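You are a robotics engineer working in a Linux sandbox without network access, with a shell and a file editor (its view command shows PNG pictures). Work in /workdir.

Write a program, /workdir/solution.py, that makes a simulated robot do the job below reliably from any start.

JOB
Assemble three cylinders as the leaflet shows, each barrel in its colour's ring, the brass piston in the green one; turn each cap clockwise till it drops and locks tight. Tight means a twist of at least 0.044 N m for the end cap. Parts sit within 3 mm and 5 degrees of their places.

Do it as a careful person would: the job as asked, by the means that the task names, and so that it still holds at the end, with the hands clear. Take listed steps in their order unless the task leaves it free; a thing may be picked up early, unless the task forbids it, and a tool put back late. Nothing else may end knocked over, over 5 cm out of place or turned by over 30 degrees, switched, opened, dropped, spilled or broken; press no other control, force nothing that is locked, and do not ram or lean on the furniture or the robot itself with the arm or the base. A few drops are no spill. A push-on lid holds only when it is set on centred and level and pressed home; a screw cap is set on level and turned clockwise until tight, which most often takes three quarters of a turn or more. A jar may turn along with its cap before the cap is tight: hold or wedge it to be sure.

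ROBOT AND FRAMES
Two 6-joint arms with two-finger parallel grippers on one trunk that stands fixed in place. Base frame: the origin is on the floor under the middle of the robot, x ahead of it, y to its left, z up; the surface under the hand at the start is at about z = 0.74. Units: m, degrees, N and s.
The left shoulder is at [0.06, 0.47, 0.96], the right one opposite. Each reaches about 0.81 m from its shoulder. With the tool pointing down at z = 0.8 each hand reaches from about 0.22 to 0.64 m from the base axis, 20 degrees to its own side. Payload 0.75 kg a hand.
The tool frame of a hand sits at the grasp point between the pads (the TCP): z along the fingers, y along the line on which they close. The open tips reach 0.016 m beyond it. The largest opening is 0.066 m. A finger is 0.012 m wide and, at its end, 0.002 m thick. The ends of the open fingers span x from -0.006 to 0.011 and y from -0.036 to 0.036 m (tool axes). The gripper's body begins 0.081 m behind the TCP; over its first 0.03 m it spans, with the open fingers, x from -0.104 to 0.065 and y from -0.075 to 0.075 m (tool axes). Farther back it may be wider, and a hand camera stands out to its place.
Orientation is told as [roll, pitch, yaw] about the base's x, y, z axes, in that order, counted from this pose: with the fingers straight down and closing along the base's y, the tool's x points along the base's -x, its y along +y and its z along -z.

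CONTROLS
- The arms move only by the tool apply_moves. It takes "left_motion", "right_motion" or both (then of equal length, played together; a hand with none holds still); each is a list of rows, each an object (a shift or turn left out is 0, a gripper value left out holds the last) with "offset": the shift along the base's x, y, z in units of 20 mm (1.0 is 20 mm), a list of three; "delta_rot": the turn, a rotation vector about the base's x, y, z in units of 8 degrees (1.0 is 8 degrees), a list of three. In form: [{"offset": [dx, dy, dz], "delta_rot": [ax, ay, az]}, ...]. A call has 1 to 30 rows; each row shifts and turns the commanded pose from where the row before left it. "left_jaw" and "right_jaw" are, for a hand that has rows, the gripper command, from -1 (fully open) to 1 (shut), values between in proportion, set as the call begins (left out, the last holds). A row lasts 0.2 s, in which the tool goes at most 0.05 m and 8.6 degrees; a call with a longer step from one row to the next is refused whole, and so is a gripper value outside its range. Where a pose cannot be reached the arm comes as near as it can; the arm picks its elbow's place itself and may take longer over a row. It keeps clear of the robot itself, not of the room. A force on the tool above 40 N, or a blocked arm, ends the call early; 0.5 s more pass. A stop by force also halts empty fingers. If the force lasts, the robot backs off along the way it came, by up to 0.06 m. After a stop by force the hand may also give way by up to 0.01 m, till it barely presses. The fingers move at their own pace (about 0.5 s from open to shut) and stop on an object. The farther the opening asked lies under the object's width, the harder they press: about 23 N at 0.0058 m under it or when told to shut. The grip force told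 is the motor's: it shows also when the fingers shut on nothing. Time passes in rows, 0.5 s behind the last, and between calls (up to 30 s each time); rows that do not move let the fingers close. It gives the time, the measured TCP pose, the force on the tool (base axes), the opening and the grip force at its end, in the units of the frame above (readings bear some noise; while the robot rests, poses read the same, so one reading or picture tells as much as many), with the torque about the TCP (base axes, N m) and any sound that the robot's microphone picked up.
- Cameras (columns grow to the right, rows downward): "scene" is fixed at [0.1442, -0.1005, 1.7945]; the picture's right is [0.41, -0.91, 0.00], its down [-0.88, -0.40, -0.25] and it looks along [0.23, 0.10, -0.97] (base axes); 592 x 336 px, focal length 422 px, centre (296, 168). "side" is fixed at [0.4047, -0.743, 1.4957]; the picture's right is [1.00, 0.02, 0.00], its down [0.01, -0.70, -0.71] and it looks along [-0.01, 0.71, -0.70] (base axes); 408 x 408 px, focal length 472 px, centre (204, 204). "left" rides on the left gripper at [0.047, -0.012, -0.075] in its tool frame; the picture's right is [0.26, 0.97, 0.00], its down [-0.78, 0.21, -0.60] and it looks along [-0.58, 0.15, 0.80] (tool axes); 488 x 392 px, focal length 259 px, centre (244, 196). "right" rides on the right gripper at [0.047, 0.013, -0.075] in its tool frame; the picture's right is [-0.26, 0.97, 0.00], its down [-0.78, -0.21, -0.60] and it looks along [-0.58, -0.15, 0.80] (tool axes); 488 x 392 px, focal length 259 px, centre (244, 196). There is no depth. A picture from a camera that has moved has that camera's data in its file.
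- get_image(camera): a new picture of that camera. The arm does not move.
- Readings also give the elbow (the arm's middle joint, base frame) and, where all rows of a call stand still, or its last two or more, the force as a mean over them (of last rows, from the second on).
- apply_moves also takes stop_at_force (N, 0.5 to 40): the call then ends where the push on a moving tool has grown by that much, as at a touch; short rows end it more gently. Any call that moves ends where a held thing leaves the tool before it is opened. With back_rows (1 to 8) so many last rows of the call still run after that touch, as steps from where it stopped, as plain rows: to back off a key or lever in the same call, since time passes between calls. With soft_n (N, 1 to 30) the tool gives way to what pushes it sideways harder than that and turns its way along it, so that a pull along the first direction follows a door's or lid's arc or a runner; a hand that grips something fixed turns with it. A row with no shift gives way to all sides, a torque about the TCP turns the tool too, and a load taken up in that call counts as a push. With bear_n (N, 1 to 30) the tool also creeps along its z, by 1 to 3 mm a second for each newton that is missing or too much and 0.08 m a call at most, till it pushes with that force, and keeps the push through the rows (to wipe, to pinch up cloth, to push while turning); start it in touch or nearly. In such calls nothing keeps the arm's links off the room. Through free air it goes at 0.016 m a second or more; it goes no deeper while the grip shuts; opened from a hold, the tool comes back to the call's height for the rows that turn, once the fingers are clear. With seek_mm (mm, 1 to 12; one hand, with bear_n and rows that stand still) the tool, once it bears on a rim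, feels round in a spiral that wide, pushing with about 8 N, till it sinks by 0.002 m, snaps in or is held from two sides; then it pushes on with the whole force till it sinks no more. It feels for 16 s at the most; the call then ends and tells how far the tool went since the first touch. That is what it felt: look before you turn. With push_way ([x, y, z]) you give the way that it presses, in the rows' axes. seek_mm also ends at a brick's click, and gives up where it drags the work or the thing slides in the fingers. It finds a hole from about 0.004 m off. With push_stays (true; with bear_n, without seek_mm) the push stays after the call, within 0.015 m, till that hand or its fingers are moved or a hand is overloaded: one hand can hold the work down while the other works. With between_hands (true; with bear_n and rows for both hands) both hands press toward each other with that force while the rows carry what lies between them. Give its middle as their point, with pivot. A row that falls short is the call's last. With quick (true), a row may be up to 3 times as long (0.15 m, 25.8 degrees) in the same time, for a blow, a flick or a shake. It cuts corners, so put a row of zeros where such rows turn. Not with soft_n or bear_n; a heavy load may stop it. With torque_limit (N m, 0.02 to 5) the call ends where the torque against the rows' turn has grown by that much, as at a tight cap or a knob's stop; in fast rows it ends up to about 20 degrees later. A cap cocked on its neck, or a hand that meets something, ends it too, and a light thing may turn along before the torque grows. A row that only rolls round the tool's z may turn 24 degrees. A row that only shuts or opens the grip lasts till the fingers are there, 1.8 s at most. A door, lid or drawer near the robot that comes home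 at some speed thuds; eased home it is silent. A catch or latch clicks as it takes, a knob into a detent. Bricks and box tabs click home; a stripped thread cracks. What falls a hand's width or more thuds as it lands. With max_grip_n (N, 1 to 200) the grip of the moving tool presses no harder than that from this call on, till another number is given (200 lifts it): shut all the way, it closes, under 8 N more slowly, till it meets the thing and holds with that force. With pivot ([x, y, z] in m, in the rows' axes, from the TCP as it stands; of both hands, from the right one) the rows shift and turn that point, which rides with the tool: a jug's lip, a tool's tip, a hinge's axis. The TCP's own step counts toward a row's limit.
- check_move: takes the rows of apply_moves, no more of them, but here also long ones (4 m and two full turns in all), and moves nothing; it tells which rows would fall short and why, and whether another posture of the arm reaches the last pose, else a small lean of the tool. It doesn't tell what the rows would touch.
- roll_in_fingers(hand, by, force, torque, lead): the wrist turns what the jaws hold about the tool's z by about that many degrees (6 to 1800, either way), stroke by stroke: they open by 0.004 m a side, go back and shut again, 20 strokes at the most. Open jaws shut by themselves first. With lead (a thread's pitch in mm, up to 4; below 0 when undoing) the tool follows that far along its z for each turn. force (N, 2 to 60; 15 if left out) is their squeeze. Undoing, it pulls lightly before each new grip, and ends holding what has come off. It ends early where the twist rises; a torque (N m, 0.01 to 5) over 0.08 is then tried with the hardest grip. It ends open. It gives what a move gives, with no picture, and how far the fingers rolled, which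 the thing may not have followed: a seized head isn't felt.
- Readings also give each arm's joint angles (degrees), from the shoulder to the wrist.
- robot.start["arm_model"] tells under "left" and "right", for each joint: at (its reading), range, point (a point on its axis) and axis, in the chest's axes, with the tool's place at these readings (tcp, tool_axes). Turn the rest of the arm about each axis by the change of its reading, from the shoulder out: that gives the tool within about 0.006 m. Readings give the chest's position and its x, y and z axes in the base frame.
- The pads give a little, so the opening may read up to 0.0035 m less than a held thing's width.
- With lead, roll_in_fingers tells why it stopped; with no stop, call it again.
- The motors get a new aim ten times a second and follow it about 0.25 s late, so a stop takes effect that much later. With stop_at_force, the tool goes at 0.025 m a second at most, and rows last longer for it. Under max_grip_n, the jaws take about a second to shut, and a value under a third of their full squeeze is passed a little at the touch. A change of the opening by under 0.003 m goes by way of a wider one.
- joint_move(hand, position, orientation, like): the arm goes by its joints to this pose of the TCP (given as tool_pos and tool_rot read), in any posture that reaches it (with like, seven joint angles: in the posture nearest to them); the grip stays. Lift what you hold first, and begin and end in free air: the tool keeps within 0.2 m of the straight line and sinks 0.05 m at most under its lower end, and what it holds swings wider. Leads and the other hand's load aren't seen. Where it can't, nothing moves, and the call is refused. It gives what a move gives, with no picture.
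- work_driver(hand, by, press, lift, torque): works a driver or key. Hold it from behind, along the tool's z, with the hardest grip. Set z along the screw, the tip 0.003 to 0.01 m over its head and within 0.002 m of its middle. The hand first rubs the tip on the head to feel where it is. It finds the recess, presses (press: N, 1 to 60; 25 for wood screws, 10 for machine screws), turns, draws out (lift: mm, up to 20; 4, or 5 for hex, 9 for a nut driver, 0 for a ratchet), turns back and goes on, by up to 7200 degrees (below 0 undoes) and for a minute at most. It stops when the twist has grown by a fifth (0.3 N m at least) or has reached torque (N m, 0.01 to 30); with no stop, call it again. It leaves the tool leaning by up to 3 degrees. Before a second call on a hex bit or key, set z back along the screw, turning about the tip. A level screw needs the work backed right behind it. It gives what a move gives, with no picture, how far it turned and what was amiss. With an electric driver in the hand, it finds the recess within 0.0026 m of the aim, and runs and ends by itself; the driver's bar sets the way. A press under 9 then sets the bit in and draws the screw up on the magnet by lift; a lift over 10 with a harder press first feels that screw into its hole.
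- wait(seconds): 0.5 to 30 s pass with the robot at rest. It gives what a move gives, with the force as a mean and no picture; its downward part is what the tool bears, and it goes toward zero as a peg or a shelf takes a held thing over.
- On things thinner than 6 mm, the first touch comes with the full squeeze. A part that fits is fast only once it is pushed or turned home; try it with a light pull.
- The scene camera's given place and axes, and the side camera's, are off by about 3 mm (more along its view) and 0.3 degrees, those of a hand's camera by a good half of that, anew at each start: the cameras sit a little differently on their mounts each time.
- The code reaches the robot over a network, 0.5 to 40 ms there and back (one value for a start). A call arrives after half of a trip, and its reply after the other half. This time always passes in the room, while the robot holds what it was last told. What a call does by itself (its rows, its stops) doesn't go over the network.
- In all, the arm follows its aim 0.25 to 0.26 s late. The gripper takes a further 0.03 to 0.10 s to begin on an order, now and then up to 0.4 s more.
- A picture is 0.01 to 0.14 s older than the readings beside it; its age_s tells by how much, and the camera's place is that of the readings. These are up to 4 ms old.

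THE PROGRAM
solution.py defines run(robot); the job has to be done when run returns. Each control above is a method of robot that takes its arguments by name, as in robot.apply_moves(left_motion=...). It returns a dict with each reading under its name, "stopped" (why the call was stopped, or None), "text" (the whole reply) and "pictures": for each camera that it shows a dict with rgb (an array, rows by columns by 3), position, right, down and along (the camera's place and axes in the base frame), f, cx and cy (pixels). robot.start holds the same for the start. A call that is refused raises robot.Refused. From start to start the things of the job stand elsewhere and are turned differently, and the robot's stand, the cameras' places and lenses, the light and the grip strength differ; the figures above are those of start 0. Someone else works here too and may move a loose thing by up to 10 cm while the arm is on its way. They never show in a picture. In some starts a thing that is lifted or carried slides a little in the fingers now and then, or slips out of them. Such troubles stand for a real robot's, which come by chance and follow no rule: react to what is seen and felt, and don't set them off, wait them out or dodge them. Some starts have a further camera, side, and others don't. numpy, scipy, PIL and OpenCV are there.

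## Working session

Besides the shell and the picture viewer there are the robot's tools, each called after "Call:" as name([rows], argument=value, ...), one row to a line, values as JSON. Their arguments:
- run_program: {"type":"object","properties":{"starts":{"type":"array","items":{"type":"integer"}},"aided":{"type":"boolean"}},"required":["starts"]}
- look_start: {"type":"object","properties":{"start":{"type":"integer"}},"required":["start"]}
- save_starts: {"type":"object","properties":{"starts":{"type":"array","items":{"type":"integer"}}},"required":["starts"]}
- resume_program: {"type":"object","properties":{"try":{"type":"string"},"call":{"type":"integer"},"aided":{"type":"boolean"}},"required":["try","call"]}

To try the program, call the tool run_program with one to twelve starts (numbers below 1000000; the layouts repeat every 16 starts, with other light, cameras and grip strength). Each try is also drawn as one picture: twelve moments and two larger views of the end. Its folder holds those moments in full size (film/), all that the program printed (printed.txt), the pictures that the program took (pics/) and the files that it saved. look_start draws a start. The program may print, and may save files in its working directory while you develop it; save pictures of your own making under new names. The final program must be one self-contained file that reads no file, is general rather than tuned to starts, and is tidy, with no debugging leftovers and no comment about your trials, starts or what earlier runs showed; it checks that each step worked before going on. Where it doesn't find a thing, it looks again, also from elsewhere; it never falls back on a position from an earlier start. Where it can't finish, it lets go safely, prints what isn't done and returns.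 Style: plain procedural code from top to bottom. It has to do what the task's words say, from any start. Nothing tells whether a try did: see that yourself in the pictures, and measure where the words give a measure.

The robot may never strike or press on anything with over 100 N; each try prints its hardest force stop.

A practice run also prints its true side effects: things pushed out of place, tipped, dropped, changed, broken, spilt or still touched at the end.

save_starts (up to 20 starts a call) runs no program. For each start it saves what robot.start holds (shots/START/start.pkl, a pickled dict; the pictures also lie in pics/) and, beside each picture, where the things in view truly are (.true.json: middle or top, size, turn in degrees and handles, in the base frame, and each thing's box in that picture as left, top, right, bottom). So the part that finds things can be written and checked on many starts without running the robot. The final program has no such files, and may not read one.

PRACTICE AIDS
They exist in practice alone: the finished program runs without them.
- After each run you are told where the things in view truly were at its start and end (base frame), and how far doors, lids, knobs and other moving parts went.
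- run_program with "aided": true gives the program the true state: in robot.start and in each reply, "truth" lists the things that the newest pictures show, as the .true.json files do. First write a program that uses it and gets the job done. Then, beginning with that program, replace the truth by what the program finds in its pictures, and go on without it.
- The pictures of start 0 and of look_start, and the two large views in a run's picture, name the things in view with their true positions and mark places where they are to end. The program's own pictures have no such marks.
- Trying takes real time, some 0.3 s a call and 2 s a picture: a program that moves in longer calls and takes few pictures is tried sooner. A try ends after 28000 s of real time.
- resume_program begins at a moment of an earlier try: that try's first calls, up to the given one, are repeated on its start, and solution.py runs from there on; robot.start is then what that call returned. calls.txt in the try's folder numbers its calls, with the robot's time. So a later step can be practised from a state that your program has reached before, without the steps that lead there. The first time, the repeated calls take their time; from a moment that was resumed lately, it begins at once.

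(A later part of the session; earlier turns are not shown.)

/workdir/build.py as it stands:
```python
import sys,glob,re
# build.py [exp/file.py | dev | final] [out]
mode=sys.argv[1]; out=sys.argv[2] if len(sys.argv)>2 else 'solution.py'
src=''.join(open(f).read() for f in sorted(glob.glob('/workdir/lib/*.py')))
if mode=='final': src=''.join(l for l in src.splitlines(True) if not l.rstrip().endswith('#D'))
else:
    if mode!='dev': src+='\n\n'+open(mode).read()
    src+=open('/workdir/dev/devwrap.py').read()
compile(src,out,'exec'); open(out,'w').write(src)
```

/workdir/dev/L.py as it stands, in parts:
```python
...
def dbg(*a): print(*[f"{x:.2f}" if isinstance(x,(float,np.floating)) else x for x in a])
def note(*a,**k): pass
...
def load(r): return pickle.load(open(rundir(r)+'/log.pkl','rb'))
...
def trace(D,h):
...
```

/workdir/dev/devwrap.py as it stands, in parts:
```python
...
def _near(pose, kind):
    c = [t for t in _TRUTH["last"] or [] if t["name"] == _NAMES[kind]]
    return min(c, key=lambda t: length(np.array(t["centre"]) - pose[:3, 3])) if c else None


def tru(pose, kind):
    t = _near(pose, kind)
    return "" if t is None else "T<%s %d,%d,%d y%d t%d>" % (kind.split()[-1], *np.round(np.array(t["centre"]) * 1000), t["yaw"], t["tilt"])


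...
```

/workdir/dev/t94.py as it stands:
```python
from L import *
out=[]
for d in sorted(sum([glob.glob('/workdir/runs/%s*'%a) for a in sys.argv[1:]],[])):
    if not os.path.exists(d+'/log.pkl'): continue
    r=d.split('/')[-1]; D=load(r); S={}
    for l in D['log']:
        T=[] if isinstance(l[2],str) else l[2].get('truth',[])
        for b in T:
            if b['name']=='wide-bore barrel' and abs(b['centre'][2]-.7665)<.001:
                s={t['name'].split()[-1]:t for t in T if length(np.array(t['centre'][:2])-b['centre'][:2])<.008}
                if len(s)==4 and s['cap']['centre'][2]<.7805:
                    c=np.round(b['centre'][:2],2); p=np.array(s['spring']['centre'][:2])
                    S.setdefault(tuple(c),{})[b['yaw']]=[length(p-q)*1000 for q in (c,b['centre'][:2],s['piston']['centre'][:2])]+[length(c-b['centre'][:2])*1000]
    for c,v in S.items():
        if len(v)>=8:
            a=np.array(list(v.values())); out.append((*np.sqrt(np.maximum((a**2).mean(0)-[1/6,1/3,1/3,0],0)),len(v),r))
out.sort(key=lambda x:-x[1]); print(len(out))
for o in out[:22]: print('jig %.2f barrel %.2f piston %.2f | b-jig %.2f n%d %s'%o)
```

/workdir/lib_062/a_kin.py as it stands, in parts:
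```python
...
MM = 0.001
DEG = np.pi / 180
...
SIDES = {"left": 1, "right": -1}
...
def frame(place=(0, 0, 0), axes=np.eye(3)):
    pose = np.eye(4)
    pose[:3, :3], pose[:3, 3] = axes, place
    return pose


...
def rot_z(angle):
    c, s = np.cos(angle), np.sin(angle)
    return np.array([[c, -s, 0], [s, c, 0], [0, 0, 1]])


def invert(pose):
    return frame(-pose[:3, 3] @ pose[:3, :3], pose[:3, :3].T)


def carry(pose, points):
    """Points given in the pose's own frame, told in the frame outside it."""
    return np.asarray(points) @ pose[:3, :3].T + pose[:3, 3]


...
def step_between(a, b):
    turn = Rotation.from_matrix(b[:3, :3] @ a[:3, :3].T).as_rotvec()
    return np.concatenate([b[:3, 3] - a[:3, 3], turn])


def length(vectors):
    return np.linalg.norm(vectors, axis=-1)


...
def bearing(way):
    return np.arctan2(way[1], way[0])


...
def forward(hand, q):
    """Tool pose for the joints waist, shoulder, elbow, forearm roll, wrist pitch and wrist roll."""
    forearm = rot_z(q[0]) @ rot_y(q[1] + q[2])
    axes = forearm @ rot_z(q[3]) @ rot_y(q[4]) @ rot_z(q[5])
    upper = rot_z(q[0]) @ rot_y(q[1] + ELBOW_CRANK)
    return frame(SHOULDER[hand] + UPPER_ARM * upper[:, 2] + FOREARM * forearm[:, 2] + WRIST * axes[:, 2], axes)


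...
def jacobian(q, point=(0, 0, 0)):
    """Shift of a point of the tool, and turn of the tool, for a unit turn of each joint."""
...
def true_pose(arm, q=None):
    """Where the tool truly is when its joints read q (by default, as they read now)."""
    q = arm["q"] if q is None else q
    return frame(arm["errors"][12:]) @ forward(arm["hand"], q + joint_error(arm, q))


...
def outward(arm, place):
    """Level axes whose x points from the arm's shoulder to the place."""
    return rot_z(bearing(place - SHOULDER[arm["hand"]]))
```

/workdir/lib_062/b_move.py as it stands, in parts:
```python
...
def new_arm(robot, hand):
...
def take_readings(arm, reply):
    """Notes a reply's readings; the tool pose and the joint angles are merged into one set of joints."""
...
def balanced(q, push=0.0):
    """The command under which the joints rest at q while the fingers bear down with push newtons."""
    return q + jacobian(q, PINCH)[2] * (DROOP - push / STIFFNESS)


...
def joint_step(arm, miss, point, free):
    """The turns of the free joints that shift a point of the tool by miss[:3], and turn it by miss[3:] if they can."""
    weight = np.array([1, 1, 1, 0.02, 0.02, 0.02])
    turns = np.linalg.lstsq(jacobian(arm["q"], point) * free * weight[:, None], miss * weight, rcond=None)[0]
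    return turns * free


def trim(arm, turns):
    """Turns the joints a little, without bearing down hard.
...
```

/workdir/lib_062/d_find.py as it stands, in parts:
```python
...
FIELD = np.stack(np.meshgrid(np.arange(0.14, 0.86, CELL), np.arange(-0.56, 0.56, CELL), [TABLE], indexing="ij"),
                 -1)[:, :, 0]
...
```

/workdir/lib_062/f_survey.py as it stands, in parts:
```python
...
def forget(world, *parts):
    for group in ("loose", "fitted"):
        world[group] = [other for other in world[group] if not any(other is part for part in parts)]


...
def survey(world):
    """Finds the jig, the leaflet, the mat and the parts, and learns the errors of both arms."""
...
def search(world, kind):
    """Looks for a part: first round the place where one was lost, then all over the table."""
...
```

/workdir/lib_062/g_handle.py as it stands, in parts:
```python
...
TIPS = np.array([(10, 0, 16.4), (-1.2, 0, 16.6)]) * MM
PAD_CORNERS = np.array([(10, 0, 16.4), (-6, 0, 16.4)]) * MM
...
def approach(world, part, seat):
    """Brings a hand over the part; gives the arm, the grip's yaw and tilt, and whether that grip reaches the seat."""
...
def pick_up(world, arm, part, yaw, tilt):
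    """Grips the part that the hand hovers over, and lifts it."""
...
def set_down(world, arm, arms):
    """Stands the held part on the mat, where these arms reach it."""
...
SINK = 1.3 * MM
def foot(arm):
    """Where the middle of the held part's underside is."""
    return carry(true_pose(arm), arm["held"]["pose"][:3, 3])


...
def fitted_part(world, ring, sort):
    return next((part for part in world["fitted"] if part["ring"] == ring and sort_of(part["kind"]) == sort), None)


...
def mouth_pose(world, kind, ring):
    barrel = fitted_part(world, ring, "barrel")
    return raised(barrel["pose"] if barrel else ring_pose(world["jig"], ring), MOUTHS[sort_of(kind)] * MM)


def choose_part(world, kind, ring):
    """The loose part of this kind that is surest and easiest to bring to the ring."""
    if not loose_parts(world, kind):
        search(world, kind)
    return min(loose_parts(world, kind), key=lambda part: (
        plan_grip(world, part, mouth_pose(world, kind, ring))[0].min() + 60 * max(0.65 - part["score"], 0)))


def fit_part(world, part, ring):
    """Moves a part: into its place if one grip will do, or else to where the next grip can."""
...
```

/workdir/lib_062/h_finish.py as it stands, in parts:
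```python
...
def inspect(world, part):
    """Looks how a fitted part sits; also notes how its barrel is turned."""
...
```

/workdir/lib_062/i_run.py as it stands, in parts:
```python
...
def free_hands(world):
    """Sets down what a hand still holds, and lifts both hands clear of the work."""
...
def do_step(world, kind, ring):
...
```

```bash
cd /workdir; dev/s 062; cd dev; python3 t94.py 062 | head -5
```

```text
062_421 | 422 Cy r -2 L(779,2) | 538 Cg r -2 L(779,11) | 652 Cw r -2 L(779,4)
062_423 | 394 Cy r -1 L(779,3) | 503 Cg r -2 L(779,2) | 603 Cw r -1 L(779,5)
062_424 | 161 Py r !!166{gone} <o2.2> <o2.5> | 417 Sw r !!422{gone} | 461 Cy r -1 L(779,3) | 577 Cg r -3 -2 L(779,2) | 718 Cw r -2 L(779,6)
062_425 | 239 Pw r -4 u -1 <n0> <o2.0> | 511 Cy r -2 <n39> u <n39> <n40> <again> l -2 L(779,19) | 707 Cg r -3 -3 -3 L(779,1) | 900 Cw r -1 <n39> L(779,115)
062_426 <o2.1> | 368 Sg r !!372{gone} | 469 Cy r -2 L(779,5) | 586 Cg r -1 L(779,5) | 705 Cw r -1 L(779,4)
062_427 | 155 Py l !!170{(left hand): the held thing left the tool; the c} !!175{gone} | 279 Pw l !!294{(left hand): the held thing left the tool; the c} !!299{gone} | 302 Pw l u !!322{missed} | 325 Pw l !!327{gone} | 330 Pw l relay -6 | 362 Pw r l l relay -6 | 396 Pw r u u + | 490 Sg r relay -5 | 564 Sw r u u + u | 621 Cy l u -1 -1 -1 L(779,5) | 798 Cg r u u u -2 u -6 u -3 u -3 !!925{the cap does not go in} relay -6 | 935 Cg l -3 -3 -3 -3 L(779,2) | 1149 Cw r u -7 u -2 u -2 u -2 !!1269{the cap does not go in} relay -5 | 1279 Cw l -2 u !!1373{the arm has fallen short} L(779,3)
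062_428 | 198 Pg r !!214{(right hand): the held thing left the tool; the } !!219{gone} | 222 Pg r relay -3 | 263 Pg l r l relay -8 | 290 Pg l l l relay -8 | 440 Sg l !!443{gone} | 517 Cy r -0 L(779,2) | 628 Cg r -0 L(779,116) | 743 Cw r -2 L(779,116)
062_429 | 425 Cy r -2 <n39> L(779,6) | 546 Cg r -2 L(779,119) | 659 Cw r -2 <n40> L(779,3)
062_430 | 158 Py l -8 + | 433 Cy l -1 L(779,1) | 529 Cg r -2 L(779,7) | 636 Cw r -2 L(779,116)
062_431 | 332 Sg r !!335{gone} | 374 Sw r !!376{gone} | 379 Sw r !!383{gone} | 429 Cy r -2 L(779,117) | 536 Cg r -3 L(779,115) | 639 Cw r -0 L(779,8)
062_432 | 259 Pw r -2 <n0> | 473 Cy r -1 L(779,4) | 593 Cg r -1 L(779,3) | 692 Cw r -2 <n39> L(779,4)
062_433 | 119 Bw l relay -9 | 240 Pg r relay -5 | 522 Cy r -2 L(779,9) | 624 Cg r -1 L(779,107) | 733 Cw r -1 L(779,104)
24
jig 2.61 barrel 2.63 piston 1.93 | b-jig 0.40 n19 062_start424
jig 2.10 barrel 2.56 piston 1.87 | b-jig 0.80 n17 062_start431
jig 2.05 barrel 2.33 piston 1.83 | b-jig 0.71 n18 062_start430
jig 2.30 barrel 2.29 piston 1.67 | b-jig 0.33 n18 062_start433
```

```bash
cd /workdir; awk -F'[][]' '($2>=621 && $2<=720) || ($2>=798 && $2<=1060) || ($2>=1279)' runs/062_start427/dbg.txt | grep -v "jig\|slides\|examine\|held" | cut -c1-200
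```

```text
[621]   inner spring True -0.02 0.00 T<spring 519,-9,769 y-110 t0>
[621] NOTE o1.2
[621]   gap error -0.67
[621] STEP cap yellow
[623]   lug error 1.00
[623]  plan cap [ 422.99 -106.24  759.6 ] left tilt 36.00 yaw 310.00 cost 6.02 True
[640]    unsettled [ 0.46 -1.21  2.23 -0.26 -0.45 -0.63]
[640]   at grip [ 0.27 -0.33 -0.88  0.19 -0.29 -0.32]
[641]   closed 38.40
[646]   axis 0.78 [ 1.   -0.31  0.16]
[648]   axis 0.83 [-0.45  0.05  0.3 ]
[677]   lower 29 [ 2.44 -0.27  1.39] 15 T<cap 521,149,782 y-33 t3>
[679]   axis 0.82 [-0.7   0.76 -0.12]
[712]   lower 33 [ 2.25 -0.85  1.37] 15 T<cap 520,149,782 y-34 t5>
[714]   axis 0.81 [-0.   -0.83  0.04]
[798]   cap 0.89 [-0.22  0.64 -0.49 -1.52  0.28 -0.  ] T<cap 521,150,779 y147 t0> T<barrel 521,150,766 y-98 t0>
[798]  LOCKED yellow T<cap 521,150,779 y147 t0> T<barrel 521,150,766 y-98 t0>
[798] STEP cap green
[800]   lug error 2.00
[800]  plan cap [ 423.38 -162.14  760.08] right tilt 42.00 yaw 290.00 cost 5.79 True
[815]    unsettled [-0.21  3.18  4.35  0.87 -1.63 -1.34]
[826]    unsettled [ 0.39  0.67  0.69  0.91 -1.5  -1.15]
[826]   at grip [-0.36 -1.21 -2.05 -0.76  0.94  0.25]
[827]   closed 38.30
[832]   axis 0.81 [ 1.07 -1.01  0.02]
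[834]   axis 0.79 [-0.21  0.21  0.21]
[844]    unsettled [-1.11  0.97  0.79  0.58  0.95 -2.74]
[857]   lower 13 [6.42 0.2  2.5 ] 9 T<cap 525,69,783 y70 t1>
[859]   axis 0.77 [-0.57 -0.24 -0.03]
[869]    unsettled [-2.23  2.24  3.22  0.64  1.19 -1.91]
[870]   lower 1 [ 3.41 -5.52  5.51] 0 T<cap 522,63,786 y69 t4>
[872]   axis 0.77 [0.1  0.22 0.03]
[882]    unsettled [-3.47 -1.36 -2.27  0.68  2.   -2.43]
[898]   lower 16 [ 6.17 -1.4   2.64] 15 T<cap 525,66,783 y69 t2>
[900]   axis 0.75 [ 0.09 -0.06 -0.24]
[910]    unsettled [-2.86  3.84  3.89  1.07  1.42 -1.96]
[924]   lower 14 [ 5.95 -2.25  2.95] 5 T<cap 525,66,783 y69 t1>
[925] TROUBLE the cap does not go in
[925]  set down [ 344. -116.  740.] 0.00
[931]   lower 2 [-0.87 -1.28  6.41] 1 T<cap 349,-115,745 y-63 t2>
[935] STEP cap green
[935]  plan cap [ 347.27 -120.21  740.  ] left tilt 30.00 yaw 290.00 cost 1.16 True
[949]   at grip [ 0.23 -0.46  0.1   0.4  -0.55 -0.8 ]
[950]   closed 38.20
[955]   axis 0.77 [ 0.85 -0.08  0.55]
[957]   axis 0.84 [ 0.01 -0.11 -0.1 ]
[990]   lower 31 [ 0.78 -1.59  2.82] 15 T<cap 521,69,783 y-52 t1>
[992]   axis 0.83 [ 0.55 -0.91  0.29]
[1030]   lower 35 [ 0.6  -2.42  2.67] 15 T<cap 521,67,783 y-53 t1>
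[1032]   axis 0.82 [-0.55  0.77 -0.52]
[1060]   lower 28 [ 0.03 -2.16  3.18] 15 T<cap 520,67,783 y-52 t1>
[1279] STEP cap white
[1279]  plan cap [ 346.24 -119.72  740.  ] left tilt 30.00 yaw 290.00 cost 1.15 True
[1287]   at grip [ 0.02 -0.29 -0.31  0.08 -0.26 -0.64]
[1288]   closed 38.40
[1293]   axis 0.75 [0.44 0.66 0.31]
[1295]   axis 0.68 [-0.05  0.33  0.08]
[1339]   lower 43 [ 1.05 -1.1   1.66] 15 T<cap 521,-10,782 y-104 t2>
[1346]   cap 0.76 [ 0.75  0.29 -1.56  0.02 -0.8   0.  ] T<cap 520,-10,779 y-101 t0> T<barrel 520,-10,766 y-29 t0>
[1346]  stroke right [36. 90.] 2.34
[1369]    unsettled [-0.13  0.63  2.96 -0.06 -0.43 -0.17]
[1372]   short [ 36.22  57.13  54.45  37.46  46.78 -62.67] [ 36.77  55.86  57.15  37.41  44.72 -62.33]
[1373] TROUBLE the arm has fallen short
[1378]   cap 0.71 [-0.56 -0.41 -0.03 -0.23  0.37  0.  ] T<cap 519,-10,779 y-112 t0> T<barrel 519,-10,766 y-30 t0>
[1378]  stroke left [42.  0.] 5.07
[1404]   twist [-0.01  0.05  0.03  0.07  0.02  0.08  0.15  0.02  0.15] [0.05 0.07 2.5 ] 21.30 T<cap 521,-10,779 y167 t0> T<barrel 521,-10,766 y-76 t0>
[1423]   twist [0.12 0.15 0.14 0.08 0.02 0.12 0.14 0.1  0.12] [-1.88 -0.82  2.86] 19.20 T<cap 520,-9,779 y86 t0> T<barrel 520,-10,766 y-157 t0>
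[1428]   cap 0.76 [ 0.46  0.44 -1.34 -0.26  0.25 -0.  ] T<cap 520,-9,779 y86 t0> T<barrel 520,-9,766 y-157 t0>
[1428]  LOCKED white T<cap 520,-9,779 y86 t0> T<barrel 520,-9,766 y-157 t0>
```

```bash
cd /workdir/dev; cat > t100.py <<'EOF'
from L import *
r,h,a,b=sys.argv[1],sys.argv[2],int(sys.argv[3]),int(sys.argv[4]); D=load(r); T=[t for t in trace(D,h) if a<=t['i']<=b]
P0=forward(h,T[0]['q']); O=outward({'hand':h},P0[:3,3]); print(T[0]['q']/DEG)
for t in T:
    print(t['i'],len(t['path']),'dq',(t['q']-T[0]['q'])[:5]/DEG,'urge',(t['c']-balanced(t['q']))[:5]/DEG,'rtz',np.round((forward(h,t['q'])-P0)[:3,3]@O/MM,1),'Fz',t['r'][h+'_force'][2])
EOF
python3 t100.py 062_start427 right 833 870
```

```text
[ 46.52  61.21  47.46  14.14  31.49 -13.97]
833 5 dq [0. 0. 0. 0. 0.] urge [ 0.14 -0.03  1.67 -0.41 -0.95] rtz [0. 0. 0.] Fz 1.1
835 1 dq [-0.19 -0.01  0.65  0.99 -0.6 ] urge [ 0.2  -0.84  2.14 -0.41 -1.29] rtz [-1.  -1.1 -2.9] Fz -0.8
836 1 dq [-0.2   0.04  1.3   0.68 -1.32] urge [ 0.46 -1.37  2.34 -0.43 -1.36] rtz [-2.2 -2.2 -6.8] Fz -0.4
837 1 dq [-0.17 -0.03  1.42  0.3  -1.77] urge [ 0.68 -1.64  1.23 -0.46 -0.75] rtz [-1.4 -2.9 -5.9] Fz -2.5
838 1 dq [ 0.04 -0.11  1.44  0.37 -1.71] urge [ 0.7  -1.89  1.36 -0.7  -0.45] rtz [-1.4 -0.  -5.1] Fz -2.4
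839 1 dq [-0.01 -0.51  1.37  0.66 -1.28] urge [ 0.05 -1.75  1.43 -0.51 -0.52] rtz [-1.1  0.1 -0.6] Fz -2.3
840 1 dq [-0.24 -0.53  1.58  1.76 -1.19] urge [ 0.22  0.02  1.14 -1.08 -0.44] rtz [-1.9 -0.8 -1.5] Fz -0.5
841 1 dq [-0.24 -0.53  1.62  1.99 -1.12] urge [ 0.28  0.01  1.19 -0.8  -0.55] rtz [-2.2 -0.4 -1.8] Fz 0.9
842 1 dq [-0.25 -0.53  1.63  2.2  -1.32] urge [ 0.31  0.02  1.11 -0.42 -0.43] rtz [-1.7 -0.3 -1.4] Fz 1.0
843 1 dq [-0.25 -0.51  1.64  2.69 -1.31] urge [ 0.32 -0.02  1.11 -0.34 -0.48] rtz [-1.7  0.6 -1.5] Fz 0.2
844 1 dq [-0.49 -0.5   1.61  3.55 -1.23] urge [ 0.1  -0.04  1.13 -0.52 -0.58] rtz [-1.6 -0.9 -1.2] Fz 1.1
845 1 dq [-0.58 -0.11  1.63  4.   -1.  ] urge [ 0.08  0.14  1.02 -0.45 -0.83] rtz [-3.2 -0.9 -6.3] Fz 1.1
846 1 dq [-0.62  0.2   1.64  4.78 -1.53] urge [ 0.05  0.2   1.14 -0.59 -0.72] rtz [-2.6 -0.7 -8.7] Fz 1.9
847 1 dq [-0.64  0.32  1.59  5.11 -2.01] urge [ 0.02  0.38  1.19 -0.38 -0.48] rtz [-1.3 -0.9 -8.6] Fz 2.8
848 1 dq [-0.73  0.66  0.9   5.37 -1.44] urge [ 0.09  0.13  1.81 -0.32 -0.98] rtz [-0.7 -1.  -9. ] Fz 4.0
849 1 dq [-0.82  0.84  0.65  6.36 -1.59] urge [ 0.1   0.22  1.55 -0.62 -0.7 ] rtz [ 0.6 -0.7 -8.5] Fz 4.4
850 1 dq [-0.83  0.97  0.38  5.67 -1.35] urge [ 0.01  0.28  1.62 -0.53 -0.62] rtz [ 0.6 -1.7 -9. ] Fz 3.7
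851 1 dq [-0.91  1.19 -0.08  6.3  -1.1 ] urge [ 0.08  0.2   1.84 -0.02 -0.88] rtz [ 1.5 -1.5 -8.6] Fz 4.2
852 1 dq [-1.    1.26 -0.21  6.48 -0.73] urge [ 0.09  0.34  1.55 -0.75 -0.27] rtz [ 0.9 -1.8 -9.2] Fz 3.7
853 1 dq [-1.06  1.29 -0.64  6.47  0.31] urge [ 0.05  0.39  1.87 -0.45 -0.9 ] rtz [ 0.  -1.5 -8.6] Fz 4.3
854 1 dq [-1.15  1.54 -0.93  7.06  0.15] urge [ 0.09  0.19  1.72 -0.45 -1.21] rtz [ 1.2 -1.8 -8.8] Fz 5.2
855 1 dq [-1.28  1.73 -1.28  7.75  0.39] urge [ 0.13  0.25  1.75 -0.65 -0.48] rtz [ 1.7 -2.  -8.8] Fz 4.5
856 1 dq [-1.3   2.   -1.91  6.95  0.78] urge [ 0.02  0.17  2.08 -0.45 -0.71] rtz [ 2.4 -3.2 -8.8] Fz 5.4
857 1 dq [-1.5   2.44 -2.81  7.9   1.56] urge [ 0.21 -0.02  2.39  0.15 -1.12] rtz [ 3.3 -3.3 -8.7] Fz 5.2
858 6 dq [-0.38  0.63 -0.16  1.27 -0.52] urge [ 0.76 -2.08  2.48 -1.24 -1.26] rtz [ 0.6 -2.9 -4.9] Fz -2.3
860 1 dq [-0.06 -0.13  1.11  0.38 -1.17] urge [ 0.8  -2.25  2.97 -0.65 -1.8 ] rtz [-1.3 -0.9 -3.7] Fz -1.9
861 1 dq [-0.27 -0.84  2.7   1.6  -2.55] urge [ 0.22 -2.05  2.29 -0.62 -1.05] rtz [-2.5 -2.5 -2.9] Fz -1.0
862 1 dq [-0.83 -0.88  2.84  4.25 -2.82] urge [ 0.28  0.04  1.36 -0.56 -0.64] rtz [-1.7 -5.4 -1.7] Fz 1.0
863 1 dq [-0.84 -0.73  2.78  5.27 -2.24] urge [ 0.4  -0.13  1.41 -0.03 -0.94] rtz [-3.1 -3.3 -3.8] Fz 1.0
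864 1 dq [-0.83 -0.72  2.81  4.27 -2.72] urge [ 1.03 -0.66  1.42 -1.78 -0.73] rtz [-2.3 -5.2 -3.6] Fz 0.1
865 1 dq [ 0.07 -0.73  2.8   2.37 -2.62] urge [ 0.77 -0.9   1.45 -1.09 -0.8 ] rtz [-2.9  2.9 -4.5] Fz 0.1
866 1 dq [-0.02 -0.77  2.87  1.47 -2.99] urge [ 0.09 -1.06  1.36 -0.57 -0.42] rtz [-2.4  0.  -4.1] Fz -1.3
867 1 dq [-0.15 -0.77  2.82  2.08 -2.81] urge [ 0.14 -1.26  1.46 -0.62 -0.39] rtz [-2.5 -0.5 -4. ] Fz -1.5
868 1 dq [-0.16 -0.76  2.83  1.89 -2.81] urge [ 0.37 -1.45  1.35 -1.29 -0.28] rtz [-2.6 -0.8 -4.2] Fz -1.1
869 1 dq [-0.18 -0.75  2.83  0.6  -2.2 ] urge [ 0.63 -1.67  1.3  -0.8  -0.81] rtz [-4.5 -2.6 -6.2] Fz -2.0
870 1 dq [-0.43 -0.77  3.18  2.18 -2.76] urge [ 0.25  0.53  1.03 -1.12 -0.59] rtz [-4.2 -3.6 -6.6] Fz 1.2
```

```bash
cd /workdir/dev; cat t94.py; cat > t101.py <<'EOF'
from L import *
import re
R=[]
for d in sorted(sum([glob.glob('/workdir/runs/%s*'%a) for a in sys.argv[1:]],[])):
    r=d.split('/')[-1]; D=load(r); LG=D['log']; txt=open(d+'/dbg.txt').read()
    jig=np.round(([n for n in D['notes'] if n['tag']=='mat'][0]['jig'][:2,3]-(.02,.02))/.05)*.05+.02
    for ring,dy in (('yellow',.08),('white',-.08)):
        c=jig+(0,dy); m=re.search(r'\[(\d+)\] STEP cap '+ring,txt); l=re.search(r'\[(\d+)\]  LOCKED '+ring,txt)
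        if not m or not l: continue
        a,e=int(m[1]),int(l[1]); s=min(int(x) for x in re.findall(r'\[(\d+)\]  stroke',txt) if int(x)>a)
        lo=[n['call'] for n in D['notes'] if n['tag']=='lower' and a<n['call']<s]
        def off(i0,i1):
            X=[np.array(t['centre'][:2])-c for i in range(i0,min(i1,len(LG))) if not isinstance(LG[i][2],str) for t in LG[i][2].get('truth',[]) if t['name']=='coil spring' and length(np.array(t['centre'][:2])-c)<.01]
            return np.sqrt(np.mean(length(np.array(X))**2))*1000 if X else np.nan
        R.append((off(a-3,a+10),off(lo[-1]-1,lo[-1]),off(s-3,s+8),off(s+14,e),r,ring,len(lo),len([x for x in re.findall(r'\[(\d+)\] NOTE n',txt) if a<int(x)<s])))
for x in sorted(R,key=lambda x:-np.nan_to_num(x[3]))[:16]: print('before %.1f lowered %.1f set %.1f turning %.1f'%x[:4],*x[4:])
print(len(R),np.nanmean(np.array([x[:4] for x in R])**2,0)**.5)
EOF
python3 t101.py 061 062
```

```text
from L import *
out=[]
for d in sorted(sum([glob.glob('/workdir/runs/%s*'%a) for a in sys.argv[1:]],[])):
    if not os.path.exists(d+'/log.pkl'): continue
    r=d.split('/')[-1]; D=load(r); S={}
    for l in D['log']:
        T=[] if isinstance(l[2],str) else l[2].get('truth',[])
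        for b in T:
            if b['name']=='wide-bore barrel' and abs(b['centre'][2]-.7665)<.001:
                s={t['name'].split()[-1]:t for t in T if length(np.array(t['centre'][:2])-b['centre'][:2])<.008}
                if len(s)==4 and s['cap']['centre'][2]<.7805:
                    c=np.round(b['centre'][:2],2); p=np.array(s['spring']['centre'][:2])
                    S.setdefault(tuple(c),{})[b['yaw']]=[length(p-q)*1000 for q in (c,b['centre'][:2],s['piston']['centre'][:2])]+[length(c-b['centre'][:2])*1000]
    for c,v in S.items():
        if len(v)>=8:
            a=np.array(list(v.values())); out.append((*np.sqrt(np.maximum((a**2).mean(0)-[1/6,1/3,1/3,0],0)),len(v),r))
out.sort(key=lambda x:-x[1]); print(len(out))
for o in out[:22]: print('jig %.2f barrel %.2f piston %.2f | b-jig %.2f n%d %s'%o)
before 1.4 lowered 1.0 set 3.2 turning 2.8 062_start424 white 1 0
before 1.4 lowered 1.0 set 3.0 turning 2.6 062_start427 white 6 0
before 2.0 lowered nan set 2.8 turning 2.4 061_start412 white 1 0
before 0.0 lowered 1.0 set 3.0 turning 2.3 061_start417 white 1 0
before 1.4 lowered 3.2 set 3.0 turning 2.3 062_start425 yellow 2 3
before 1.0 lowered 1.0 set 3.2 turning 2.3 062_start430 yellow 1 0
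before 1.0 lowered 0.0 set 2.2 turning 2.2 062_start433 white 1 0
before 1.0 lowered 1.0 set 2.2 turning 2.2 062_start431 white 1 0
before nan lowered 1.0 set 2.2 turning 2.1 062_start432 yellow 1 0
before 1.4 lowered 1.4 set 2.8 turning 2.1 062_start426 white 1 0
before 1.0 lowered 1.0 set 2.2 turning 2.1 061_start416 white 1 0
before 1.4 lowered 1.4 set 2.8 turning 2.0 062_start423 yellow 1 0
before 1.0 lowered 2.8 set 2.2 turning 1.8 062_start421 yellow 1 0
before 1.4 lowered 1.0 set 1.0 turning 1.7 062_start429 yellow 1 1
before 1.0 lowered 1.4 set 1.4 turning 1.7 062_start431 yellow 1 0
before 1.0 lowered 1.0 set 1.0 turning 1.6 061_start415 yellow 1 0
46 [1.25 1.34 1.75 1.6 ]
```

```bash
cd /workdir/dev; cat > t102.py <<'EOF'
from L import *
X=[]
for d in sorted(sum([glob.glob('/workdir/runs/%s*'%a) for a in sys.argv[2:]],[]))[:int(sys.argv[1])]:
    r=d.split('/')[-1]; D=load(r); LG=D['log']
    for n in D['notes']:
        if n['tag']=='lower' and n['kind']=='cap' and n['place'][2]>.77:
            i=n['call']-1; j=i-len(n['trail']); h='left' if 'left_motion' in LG[i][1] else 'right'
            a={'hand':h}; take_readings(a,LG[i][2]); P=forward(h,a['q'])
            g=lambda c,nm:min([t for t in LG[c][2]['truth'] if nm in t['name']],key=lambda t:length(np.array(t['centre'])-n['place']))
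            z=''.join(str(int(np.clip(round(g(c,'end cap')['centre'][2]*1000-779),0,9))) for c in range(j+1,i+1))
            t=''.join(str(int(min(g(c,'end cap')['tilt'],9))) for c in range(j+1,i+1))
            F=[LG[c][2][h+'_force'][2] for c in range(j+1,i+1)]; f=''.join(str(int(np.clip(round(x),0,9))) for x in F)
            print(r[-3:],h[0],'%3d'%(np.arccos(-P[2,2])/DEG),z.ljust(36),t[-12:],f[-20:])
EOF
python3 t102.py 1 060; python3 t102.py 6 062
```

```text
400 r  18 99999786444333334433433333           110001011111 11133143412134324244
400 l  18 99885321                             00000000 00230012
400 l  20 9887743321                           1111111010 2112111211
400 l  18 999877777777761                      000000001111 110123466779911
400 l  18 999998887773222111111111             113333322221 10123860112654421443
400 l  18 99877777421111                       000112222222 11123944101224
400 l  17 9997444221                           0001000000 1001011000
400 l  18 99976421                             01010100 00131122
400 r   1 99866443333333444                    222222222222 21101113434364334
400 r   6 9886654221                           1111111111 1021111124
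400 r   5 9998865321                           1111111111 2111111122
400 r   7 99997753321                          11111111111 10001101113
400 r   5 9998754321                           0000000000 1211311220
400 r   4 99988875211                          01010101011 11020211011
400 r   6 9999865321                           1111111111 0111121002
400 r   7 99987764421                          01000000000 01012212221
421 r  29 9776443334333434334333333333333434   112121211112 32331333354424242343
421 r  18 999998744333333333333333333333333    111111111112 33344543333353423434
421 r   0 99877644333343333333334444           111111111111 21435433324653442343
423 r  21 99865433332222222221121122121112     111111111112 34442335635733344724
423 r   9 99996643333333333333333              211121212122 10112336655434364453
423 r  18 9999843333333333333333333            111101010100 03242546437464343524
424 r  30 9999997644333222222222222222222222   121212121212 33333244343343423345
424 r  10 99977444444444444444444444444        111111111111 33334424423444743343
424 r  10 9997654444444444444444443333         111111111101 33234223523334342434
424 r   3 99999844444444444444444444           333333333333 21322445544323345433
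425 r  28 99999998645444444444444444444444444  111111010101 33442433352314444344
425 l   9 7755322222222222222222223            443434333333 21444344473243353234
425 r   9 9988764444444444444444444443         122222122212 33234222324442221223
425 r  10 997664444444444444444444444444444344444444 001111101111 42322213332523231335
425 r   8 98854433333333333333343433333        222211121222 54214444256323244223
425 r   2 9886544444444444444444444444         444444444445 45422355322444346224
426 r  25 9998876644433233333232333333333233333333 121222222323 54413344336733213223
426 r  17 9999999885533232233232323232323333333 211111211112 33444323403454342334
426 r   3 9999774433333333333333333333323      333333333333 23344622233544423443
427 l  34 99987664444333333333323332323        222233323343 32244442463443246545
427 l  33 999998865434333333333343333333333    333333444455 43455444414214762445
427 l  34 9999877544444444443333333333333      222333433444 34264513444364424656
427 r  42 7554444444444                        121212111111 1234444445455
427 r  41 7                                    4 1
427 r  41 5554545444444444                     212121211112 2444454465545555
427 r  42 85555444444444                       423121211111 13433334236444
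427 l  28 9998874444444443343344444443444      111111111111 24244424434243443123
427 l  28 99999987764444444343444444444444444  110111111101 34424635442443355234
427 l  27 9998654444344444445444444444         111111111211 34332343341336135424
427 l  27 99998975554444444444433334433        211111111111 21432125544535434543
427 r  29                                       
427 r  30 43444444444444455                    212222323343 26446443454655666
427 r  31 644444444444                         221111101122 134236554454
427 r  30 44444444444444555                    111112222333 06643666546454544
427 l  29 9999999997745443333433333333333334333333333 222221223232 42344542433235433214
```

```bash
cd /workdir/dev; cat > t103.py <<'EOF'
from L import *
import collections
C=collections.defaultdict(list)
for d in sorted(sum([glob.glob('/workdir/runs/%s*/log.pkl'%a) for a in sys.argv[1:]],[])):
    r=d.split('/')[-2]; D=load(r); LG=D['log']
    for n in D['notes']:
        if n['tag']=='lower' and n['kind']=='cap' and n['place'][2]>.77:
            i=n['call']-1
            try:
                g=lambda c,nm:min([t for t in LG[c][2]['truth'] if nm in t['name']],key=lambda t:length(np.array(t['centre'])-n['place']))
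                z=lambda c:int(np.clip(round(g(c,'end cap')['centre'][2]*1000-779),0,9))
                C[int(g(i,'end cap')['yaw']-g(i,'barrel')['yaw'])%120//2*2].append('%d%s'%(z(i),'' if z(i+5)<2 else 'x'))
            except Exception as e: pass
for k in sorted(C): print(k,' '.join('%s*%d'%x for x in sorted(collections.Counter(C[k]).items())))
EOF
python3 t103.py 060; echo; python3 t103.py 061 062; echo; python3 t103.py 04 05
```

```text
36 3*1
38 1*1
40 0*1 1*9 2*1
42 1*5 3*1
44 2*2
46 1*5 3*2 3x*1
48 1*11 2*1 4*1
50 1*6
52 1*13 2*1

32 2*1
38 2*2
40 2*1 3x*1
42 2*1 3*5 4*1 4x*3 9x*1
44 1*1 2*3 3*5 3x*3 4*2 5*1 5x*1
46 0*1 2*5 3*6 3x*1 4*1 4x*3
48 1*1 2*5 3*5 3x*1 4*2 4x*8 7x*1
50 2*1 3*1 4*1 4x*3
52 2*2 3*2
54 3*2
56 3*1
64 3*1
68 1*1
104 4x*2

2 4x*1
28 4x*1
32 2x*1
36 3*1 4*1
38 1*1 3*2 4*1 7x*1
40 2*3 3*2 4*1 4x*3
42 1*1 2*1 3*5 3x*5 4*3 4x*10 5*1
44 2*1 3*17 3x*6 4*10 4x*12 5x*1
46 1*4 2*4 3*18 3x*3 4*9 4x*13 5x*1
48 2*6 3*5 3x*3 4x*6
50 1*1 2*2 3*3 3x*1 4*1 4x*5
52 2*1 3*1 4x*1 5x*1
54 2*1 4*1
72 4x*1
84 4x*1
110 4x*1
```

```bash
cd /workdir/dev; cat > t104.py <<'EOF'
from L import *
import collections
C=collections.defaultdict(list)
for d in sorted(sum([glob.glob('/workdir/runs/%s*/log.pkl'%a) for a in sys.argv[1:]],[])):
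    r=d.split('/')[-2]; D=load(r); LG=D['log']
    for n in D['notes']:
        if n['tag']=='held': H=n
        if n['tag']=='lower' and n['kind']=='cap' and n['place'][2]>.77:
            i=n['call']-1
            g=lambda c,nm:min([t for t in LG[c][2]['truth'] if nm in t['name']],key=lambda t:length(np.array(t['centre'])-n['place']))
            z=lambda c:int(np.clip(round(g(c,'end cap')['centre'][2]*1000-779),0,9))
            rel=invert(H['fits'][0][1])@H['view']['tool']; tip=carry(rel,np.vstack([TIPS,PAD_CORNERS]))[:,2].min()/MM
            C['%d%s'%(z(i),'' if z(i+5)<2 else 'x')].append('%.1f/%d'%(tip,np.arcsin(rel[2,0])/DEG))
for k in sorted(C): print(k,' '.join(sorted(C[k])))
EOF
python3 t104.py 060; echo; python3 t104.py 061 062
```

```text
0 2.7/-7
1 1.9/-19 2.5/-18 2.5/-6 2.6/-7 2.7/-17 2.7/-17 2.7/-5 2.8/-8 2.9/-7 2.9/-8 3.0/-17 3.0/-6 3.0/-6 3.0/-8 3.1/-17 3.1/-5 3.1/-5 3.1/-7 3.1/-7 3.1/-8 3.1/-9 3.2/-17 3.3/-17 3.3/-19 3.3/-6 3.3/-6 3.3/-8 3.4/-17 3.4/-9 3.5/-5 3.5/-5 3.5/-7 3.5/-7 3.5/-8 3.6/-7 3.7/-6 3.8/-19 3.8/-6 3.8/-6 3.8/-7 3.9/-17 3.9/-7 3.9/-8 4.0/-7 4.0/-7 4.1/-7 4.5/-8 4.8/-5 6.3/-31 7.2/-11
2 2.9/-9 3.0/-8 3.5/-19 3.6/-19 3.8/-19
3 2.9/0 3.0/-19 3.2/0 3.6/-8
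3x 3.4/2
4 4.0/2

0 3.5/-20
1 3.6/-6 4.0/-35 5.9/-29
2 2.1/-9 2.7/-10 2.7/-19 2.8/-19 3.1/-9 3.2/-41 3.2/-9 3.3/-20 3.3/-8 3.4/-6 3.5/-9 3.6/-19 3.6/-29 3.6/-9 3.7/-19 3.8/-19 3.8/-19 3.9/-19 4.0/-9 4.0/0 4.0/0
3 2.4/0 2.5/-29 2.5/-9 2.6/-9 2.7/-8 2.7/-8 2.8/-42 2.8/-9 2.9/-10 2.9/-19 2.9/-29 2.9/2 3.0/-18 3.0/-29 3.1/-28 3.1/-29 3.2/-29 3.2/2 3.3/-19 3.3/1 3.3/1 3.3/2 3.4/-19 3.4/-29 3.5/-19 3.5/-36 3.5/0 3.7/-19
3x 2.1/-41 2.5/-20 2.6/-10 2.7/-29 3.6/-34 3.6/-34
4 0.7/-41 2.4/3 2.6/-19 2.7/-10 3.0/-29 3.3/0 3.3/0
4x 0.4/-42 0.7/-41 1.6/-9 2.0/-29 2.2/2 2.4/-10 2.4/-20 2.6/-9 2.6/-9 2.9/-9 2.9/0 2.9/1 3.0/2 3.2/-28 3.2/-28 3.2/-29 3.4/-28 3.4/0 3.6/-29
5 3.1/-29
5x 3.4/-29
7x 0.6/-41
9x 3.3/-29
```

```bash
cd /workdir/dev; cat > t105.py <<'EOF'
from L import *
import collections
C=collections.defaultdict(list)
for d in sorted(sum([glob.glob('/workdir/runs/%s*/log.pkl'%a) for a in sys.argv[1:]],[])):
    r=d.split('/')[-2]; D=load(r); LG=D['log']
    for n in D['notes']:
        if n['tag']=='held': H=n
        if n['tag']=='lower' and n['kind']=='cap' and n['place'][2]>.77 and len(n['trail'])>3:
            i=n['call']-1; j=i-len(n['trail']); h='left' if 'left_motion' in LG[i][1] else 'right'; O=outward({'hand':h},n['place'])
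            if not LG[i][2].get('truth'): continue
            g=lambda c,nm:np.array(min([t for t in LG[c][2]['truth'] if nm in t['name']],key=lambda t:length(np.array(t['centre'])-n['place']))['centre'])*1000
            E=[g(c,'end cap')-g(c,'barrel')-(0,0,17)-O@n['trail'][c-j-1][:3] for c in range(j+1,i+1) if g(c,'end cap')[2]>783.5]
            if len(E)<3 or length(np.mean(E,0))>5: continue
            T=H['view']['tool']; Y=rot_z(bearing(T[:3,0])); tilt=np.arcsin(-T[2,0])/DEG
            C[h,int(round(tilt/10)*10)].append(np.mean(E,0)@Y)
for k in sorted(C): print(k,len(C[k]),np.mean(C[k],0),np.std(C[k],0))
EOF
python3 t105.py 060; echo; python3 t105.py 04 05 061 062
```

```text
('left', 20) 1 [ 0.72 -0.07  0.78] [0. 0. 0.]
('right', 0) 3 [ 0.29 -0.13  1.15] [0.56 0.14 0.41]
('right', 10) 3 [ 0.05 -0.1   0.21] [0.1  0.22 0.27]
('right', 20) 2 [ 0.54 -0.34  0.3 ] [0.02 0.2  0.13]
('right', 30) 1 [-0.64  0.51 -1.14] [0. 0. 0.]

('left', 10) 4 [-0.07 -0.23  0.15] [0.34 0.19 0.11]
('left', 30) 14 [ 0.7  -0.01  0.39] [0.82 0.44 0.3 ]
('left', 40) 2 [0.87 0.17 0.12] [0.58 0.24 0.05]
('right', -10) 2 [ 1.56 -0.46  0.99] [1.25 0.21 0.48]
('right', 0) 62 [ 0.49 -0.17  0.43] [0.87 0.6  0.53]
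('right', 10) 72 [-0.28 -0.02  0.12] [0.45 0.48 0.51]
('right', 20) 62 [0.05 0.06 0.2 ] [0.67 0.45 0.4 ]
('right', 30) 37 [ 0.68 -0.07  0.3 ] [0.59 0.42 0.37]
('right', 40) 16 [ 1.92 -0.11  0.48] [0.96 0.44 0.45]
```

```bash
cd /workdir/dev; cat t93.py; python3 t93.py 061 062; echo; python3 t93.py 060
```

```text
from L import *
import re
from collections import defaultdict
G=defaultdict(list)
for d in sorted(sum([glob.glob('/workdir/runs/%s*'%a) for a in sys.argv[1:]],[])):
    r=d.split('/')[-1]; D=load(r); LG=D['log']
    def st(i,c=None):
        T=[] if isinstance(LG[i][2],str) else LG[i][2].get('truth',[])
        return {t['name'].split()[-1]:t for t in T if length(np.array(t['centre'][:2])-c)<.008}
    for i,(n,k,R) in enumerate(LG):
        if n!='apply_moves' or k.get('max_grip_n')!=3: continue
        h='left' if 'left_motion' in k else 'right'
        B=[t for t in R['truth'] if 'barrel' in t['name']]
        if not B: continue
        c=np.array(min(B,key=lambda t:length(np.array(t['centre'][:2])-R[h+'_tool_pos'][:2]))['centre'][:2])
        j=next(j for j in range(i,len(LG)) if LG[j][1].get('max_grip_n')==200)
        a,b=st(i-1,c),st(j+1,c)
        if 'cap' not in a or 'cap' not in b: continue
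        z=lambda s:round(s['cap']['centre'][2]*1000-754)
        sh=round(float(length(np.array(a['spring']['centre'][:2])-b['spring']['centre'][:2])*1000),1) if 'spring' in a and 'spring' in b and 'wide' in a['barrel']['name'] else None
        G[(([n['v'] for n in D['notes'] if n['tag']=='variant' and n['call']<i] or [0])[-1],'nudge' if len(k[h+'_motion'])==8 else 'set',z(a),z(b))].append((sh,a['cap']['tilt']))
for k in sorted(G): print(k,len(G[k]),'tilt %.1f'%np.mean([x[1] for x in G[k]]),sorted(x[0] for x in G[k] if x[0] is not None))
(0, 'nudge', 28, 25) 10 tilt 4.4 [0.0, 1.0, 1.0, 1.0, 1.0, 1.0, 1.0, 1.0]
(0, 'nudge', 28, 28) 4 tilt 5.0 [0.0]
(0, 'nudge', 28, 29) 1 tilt 5.0 [2.0]
(0, 'nudge', 29, 28) 2 tilt 3.5 [0.0, 1.4]
(0, 'set', 25, 25) 1 tilt 0.0 []
(0, 'set', 26, 25) 2 tilt 2.0 [0.0]
(0, 'set', 26, 26) 1 tilt 3.0 [1.4]
(0, 'set', 27, 25) 17 tilt 1.5 [0.0, 0.0, 1.0, 1.0, 1.4, 1.4, 1.4, 2.0, 2.2]
(0, 'set', 28, 25) 27 tilt 1.9 [0.0, 0.0, 0.0, 0.0, 0.0, 1.0, 1.0, 1.0, 1.0, 1.0, 1.4, 1.4, 1.4, 1.4, 2.0, 2.2, 2.2, 4.1]
(0, 'set', 29, 25) 11 tilt 1.8 [0.0, 0.0, 0.0, 1.0, 1.0, 2.0, 2.2]
(0, 'set', 29, 28) 10 tilt 2.7 [0.0, 0.0, 0.0, 0.0, 1.0, 1.0, 1.0]
(0, 'set', 29, 29) 1 tilt 1.0 [0.0]
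(0, 'set', 31, 28) 1 tilt 1.0 [0.0]

(0, 'set', 25, 25) 1 tilt 0.0 [0.0]
(0, 'set', 26, 25) 14 tilt 0.6 [0.0, 0.0, 0.0, 0.0, 0.0, 0.0, 0.0, 1.0, 1.0, 1.0, 1.0, 1.0, 1.0, 1.4]
(0, 'set', 26, 26) 8 tilt 0.8 [0.0, 0.0, 0.0, 1.0, 1.0, 1.0, 1.4, 2.0]
(0, 'set', 27, 25) 2 tilt 0.5 [0.0, 1.0]
(0, 'set', 28, 25) 3 tilt 2.0 [0.0, 0.0, 3.0]
(0, 'set', 29, 25) 2 tilt 1.5 [0.0, 0.0]
(0, 'set', 29, 28) 1 tilt 2.0 [0.0]
(1, 'set', 25, 25) 2 tilt 0.0 [0.0, 1.0]
(1, 'set', 26, 25) 14 tilt 0.6 [0.0, 0.0, 0.0, 0.0, 0.0, 0.0, 0.0, 0.0, 1.0, 1.0, 1.0, 1.0, 1.4, 1.4]
(1, 'set', 26, 26) 9 tilt 0.8 [0.0, 0.0, 0.0, 0.0, 0.0, 0.0, 0.0, 1.0, 1.4]
(1, 'set', 27, 25) 4 tilt 0.8 [1.0, 1.0, 1.4, 2.2]
(1, 'set', 28, 25) 2 tilt 3.0 [0.0, 2.2]
```

```bash
cd /workdir; cat > exp/cap.py <<'EOF'
import inspect as _insp
VAR = [0]
_lower = lower


def lower(arm, point, place, depth, sway=np.zeros(3), patience=0):
    if not (arm["held"] and arm["held"]["kind"] == "cap" and depth < 4 * MM):
        return _lower(arm, point, place, depth, sway, patience)
    first, sunk, rubs, aside, unloaded = true_pose(arm), 0.5 * MM, 0, np.zeros(3), [1.0]
    trail = []
    for _ in range(30 + patience):
        start, before = carry(true_pose(arm), point), aside
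        limit = (1.8 + 0.45 * rubs, 6.5)[VAR[0]]
        spare = np.median(unloaded) + (5 if start[2] > place[2] + 2.5 * MM else limit) - arm["push"]
        if sunk >= 0.5 * MM:
            unloaded.append(arm["push"])
        elif spare < (2, 0)[VAR[0]] * (rubs > 0):
            rubs += 1
            aside = rubs * sway + (0.6 + 0.1 * rubs) * MM * rot_z(2.6 * rubs)[:, 0]
        if start[2] <= place[2] - depth or rubs > patience or length((place - start)[:2]) > 6 * MM:
            break
        miss = 0.35 * (place + before - start) + aside - before
        miss = np.r_[miss[:2], -np.clip(sunk, 0, SINK), 0, 0, step_between(true_pose(arm), first)[5]]
        turns = joint_step(arm, miss, point, np.array([0, 1, 0, 1, 1, 1]))
        turns[1] = -SINK * np.clip((spare + 1) / 2.5, 0.01, 1) / jacobian(arm["q"])[2, 1]
        trim(arm, turns)
        sunk = start[2] - carry(true_pose(arm), point)[2]
        trail.append(np.r_[(carry(true_pose(arm), point) - place) @ outward(arm, place) / MM, rubs])
    note("lower", trail=np.array(trail), kind=arm["held"]["kind"], place=place)
    dbg("  lower", len(trail), (foot(arm) - place + (0, 0, depth)) / MM, rubs, tru(frame(foot(arm)), arm["held"]["kind"]))


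def run(robot):
    world = {"robot": robot, "arms": [new_arm(robot, hand) for hand in SIDES], "jig": None, "leaflet": None,
             "mat": np.zeros(FIELD.shape[:2]), "stand": [], "loose": [], "fitted": [], "misses": [], "vain searches": 0, "relays": 0}
    survey(world)
    world["lost at"] = world["jig"][:3, 3]; rng = np.random.default_rng(1)
    for ring in ("yellow", "white"):
        for kind in (ring + " barrel", "red piston", "spring"): do_step(world, kind, ring)
        part = choose_part(world, "cap", ring)
        for i in range(6):
            VAR[0] = i % 2; note("variant", v=VAR[0])
            try:
                fit_part(world, part, ring)
                cap = fitted_part(world, ring, "cap")
                if cap is None: part = world["loose"][-1]; continue
                state = inspect(world, cap)[0]
                t = _near(cap["pose"], "cap"); b = _near(cap["pose"], ring + " barrel")
                dbg("RESULT", VAR[0], state, tru(cap["pose"], "cap"))
                if i == 5: break
                fitted_part(world, ring, "barrel")["pose"][:3, :3] = rot_z((b["yaw"] + 110 + rng.normal()) * DEG)
                place = mouth_pose(world, "cap", ring)[:3, 3] + (0, 0, max(t["centre"][2] - .783, -3 * MM))
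                part = {"kind": "cap", "pose": frame(place, rot_z((t["yaw"] + 60 + 2 * rng.normal()) * DEG)), "lugs known": True}
                arm, yaw, tilt, _ = approach(world, part, mouth_pose(world, "cap", ring))
                pick_up(world, arm, part, yaw, tilt); forget(world, cap)
                set_down(world, arm, [arm]); part = world["loose"][-1]
            except RuntimeError as e:
                dbg("TROUBLE", e); free_hands(world); break
EOF
python3 build.py exp/cap.py
```

```text
(no output)
```

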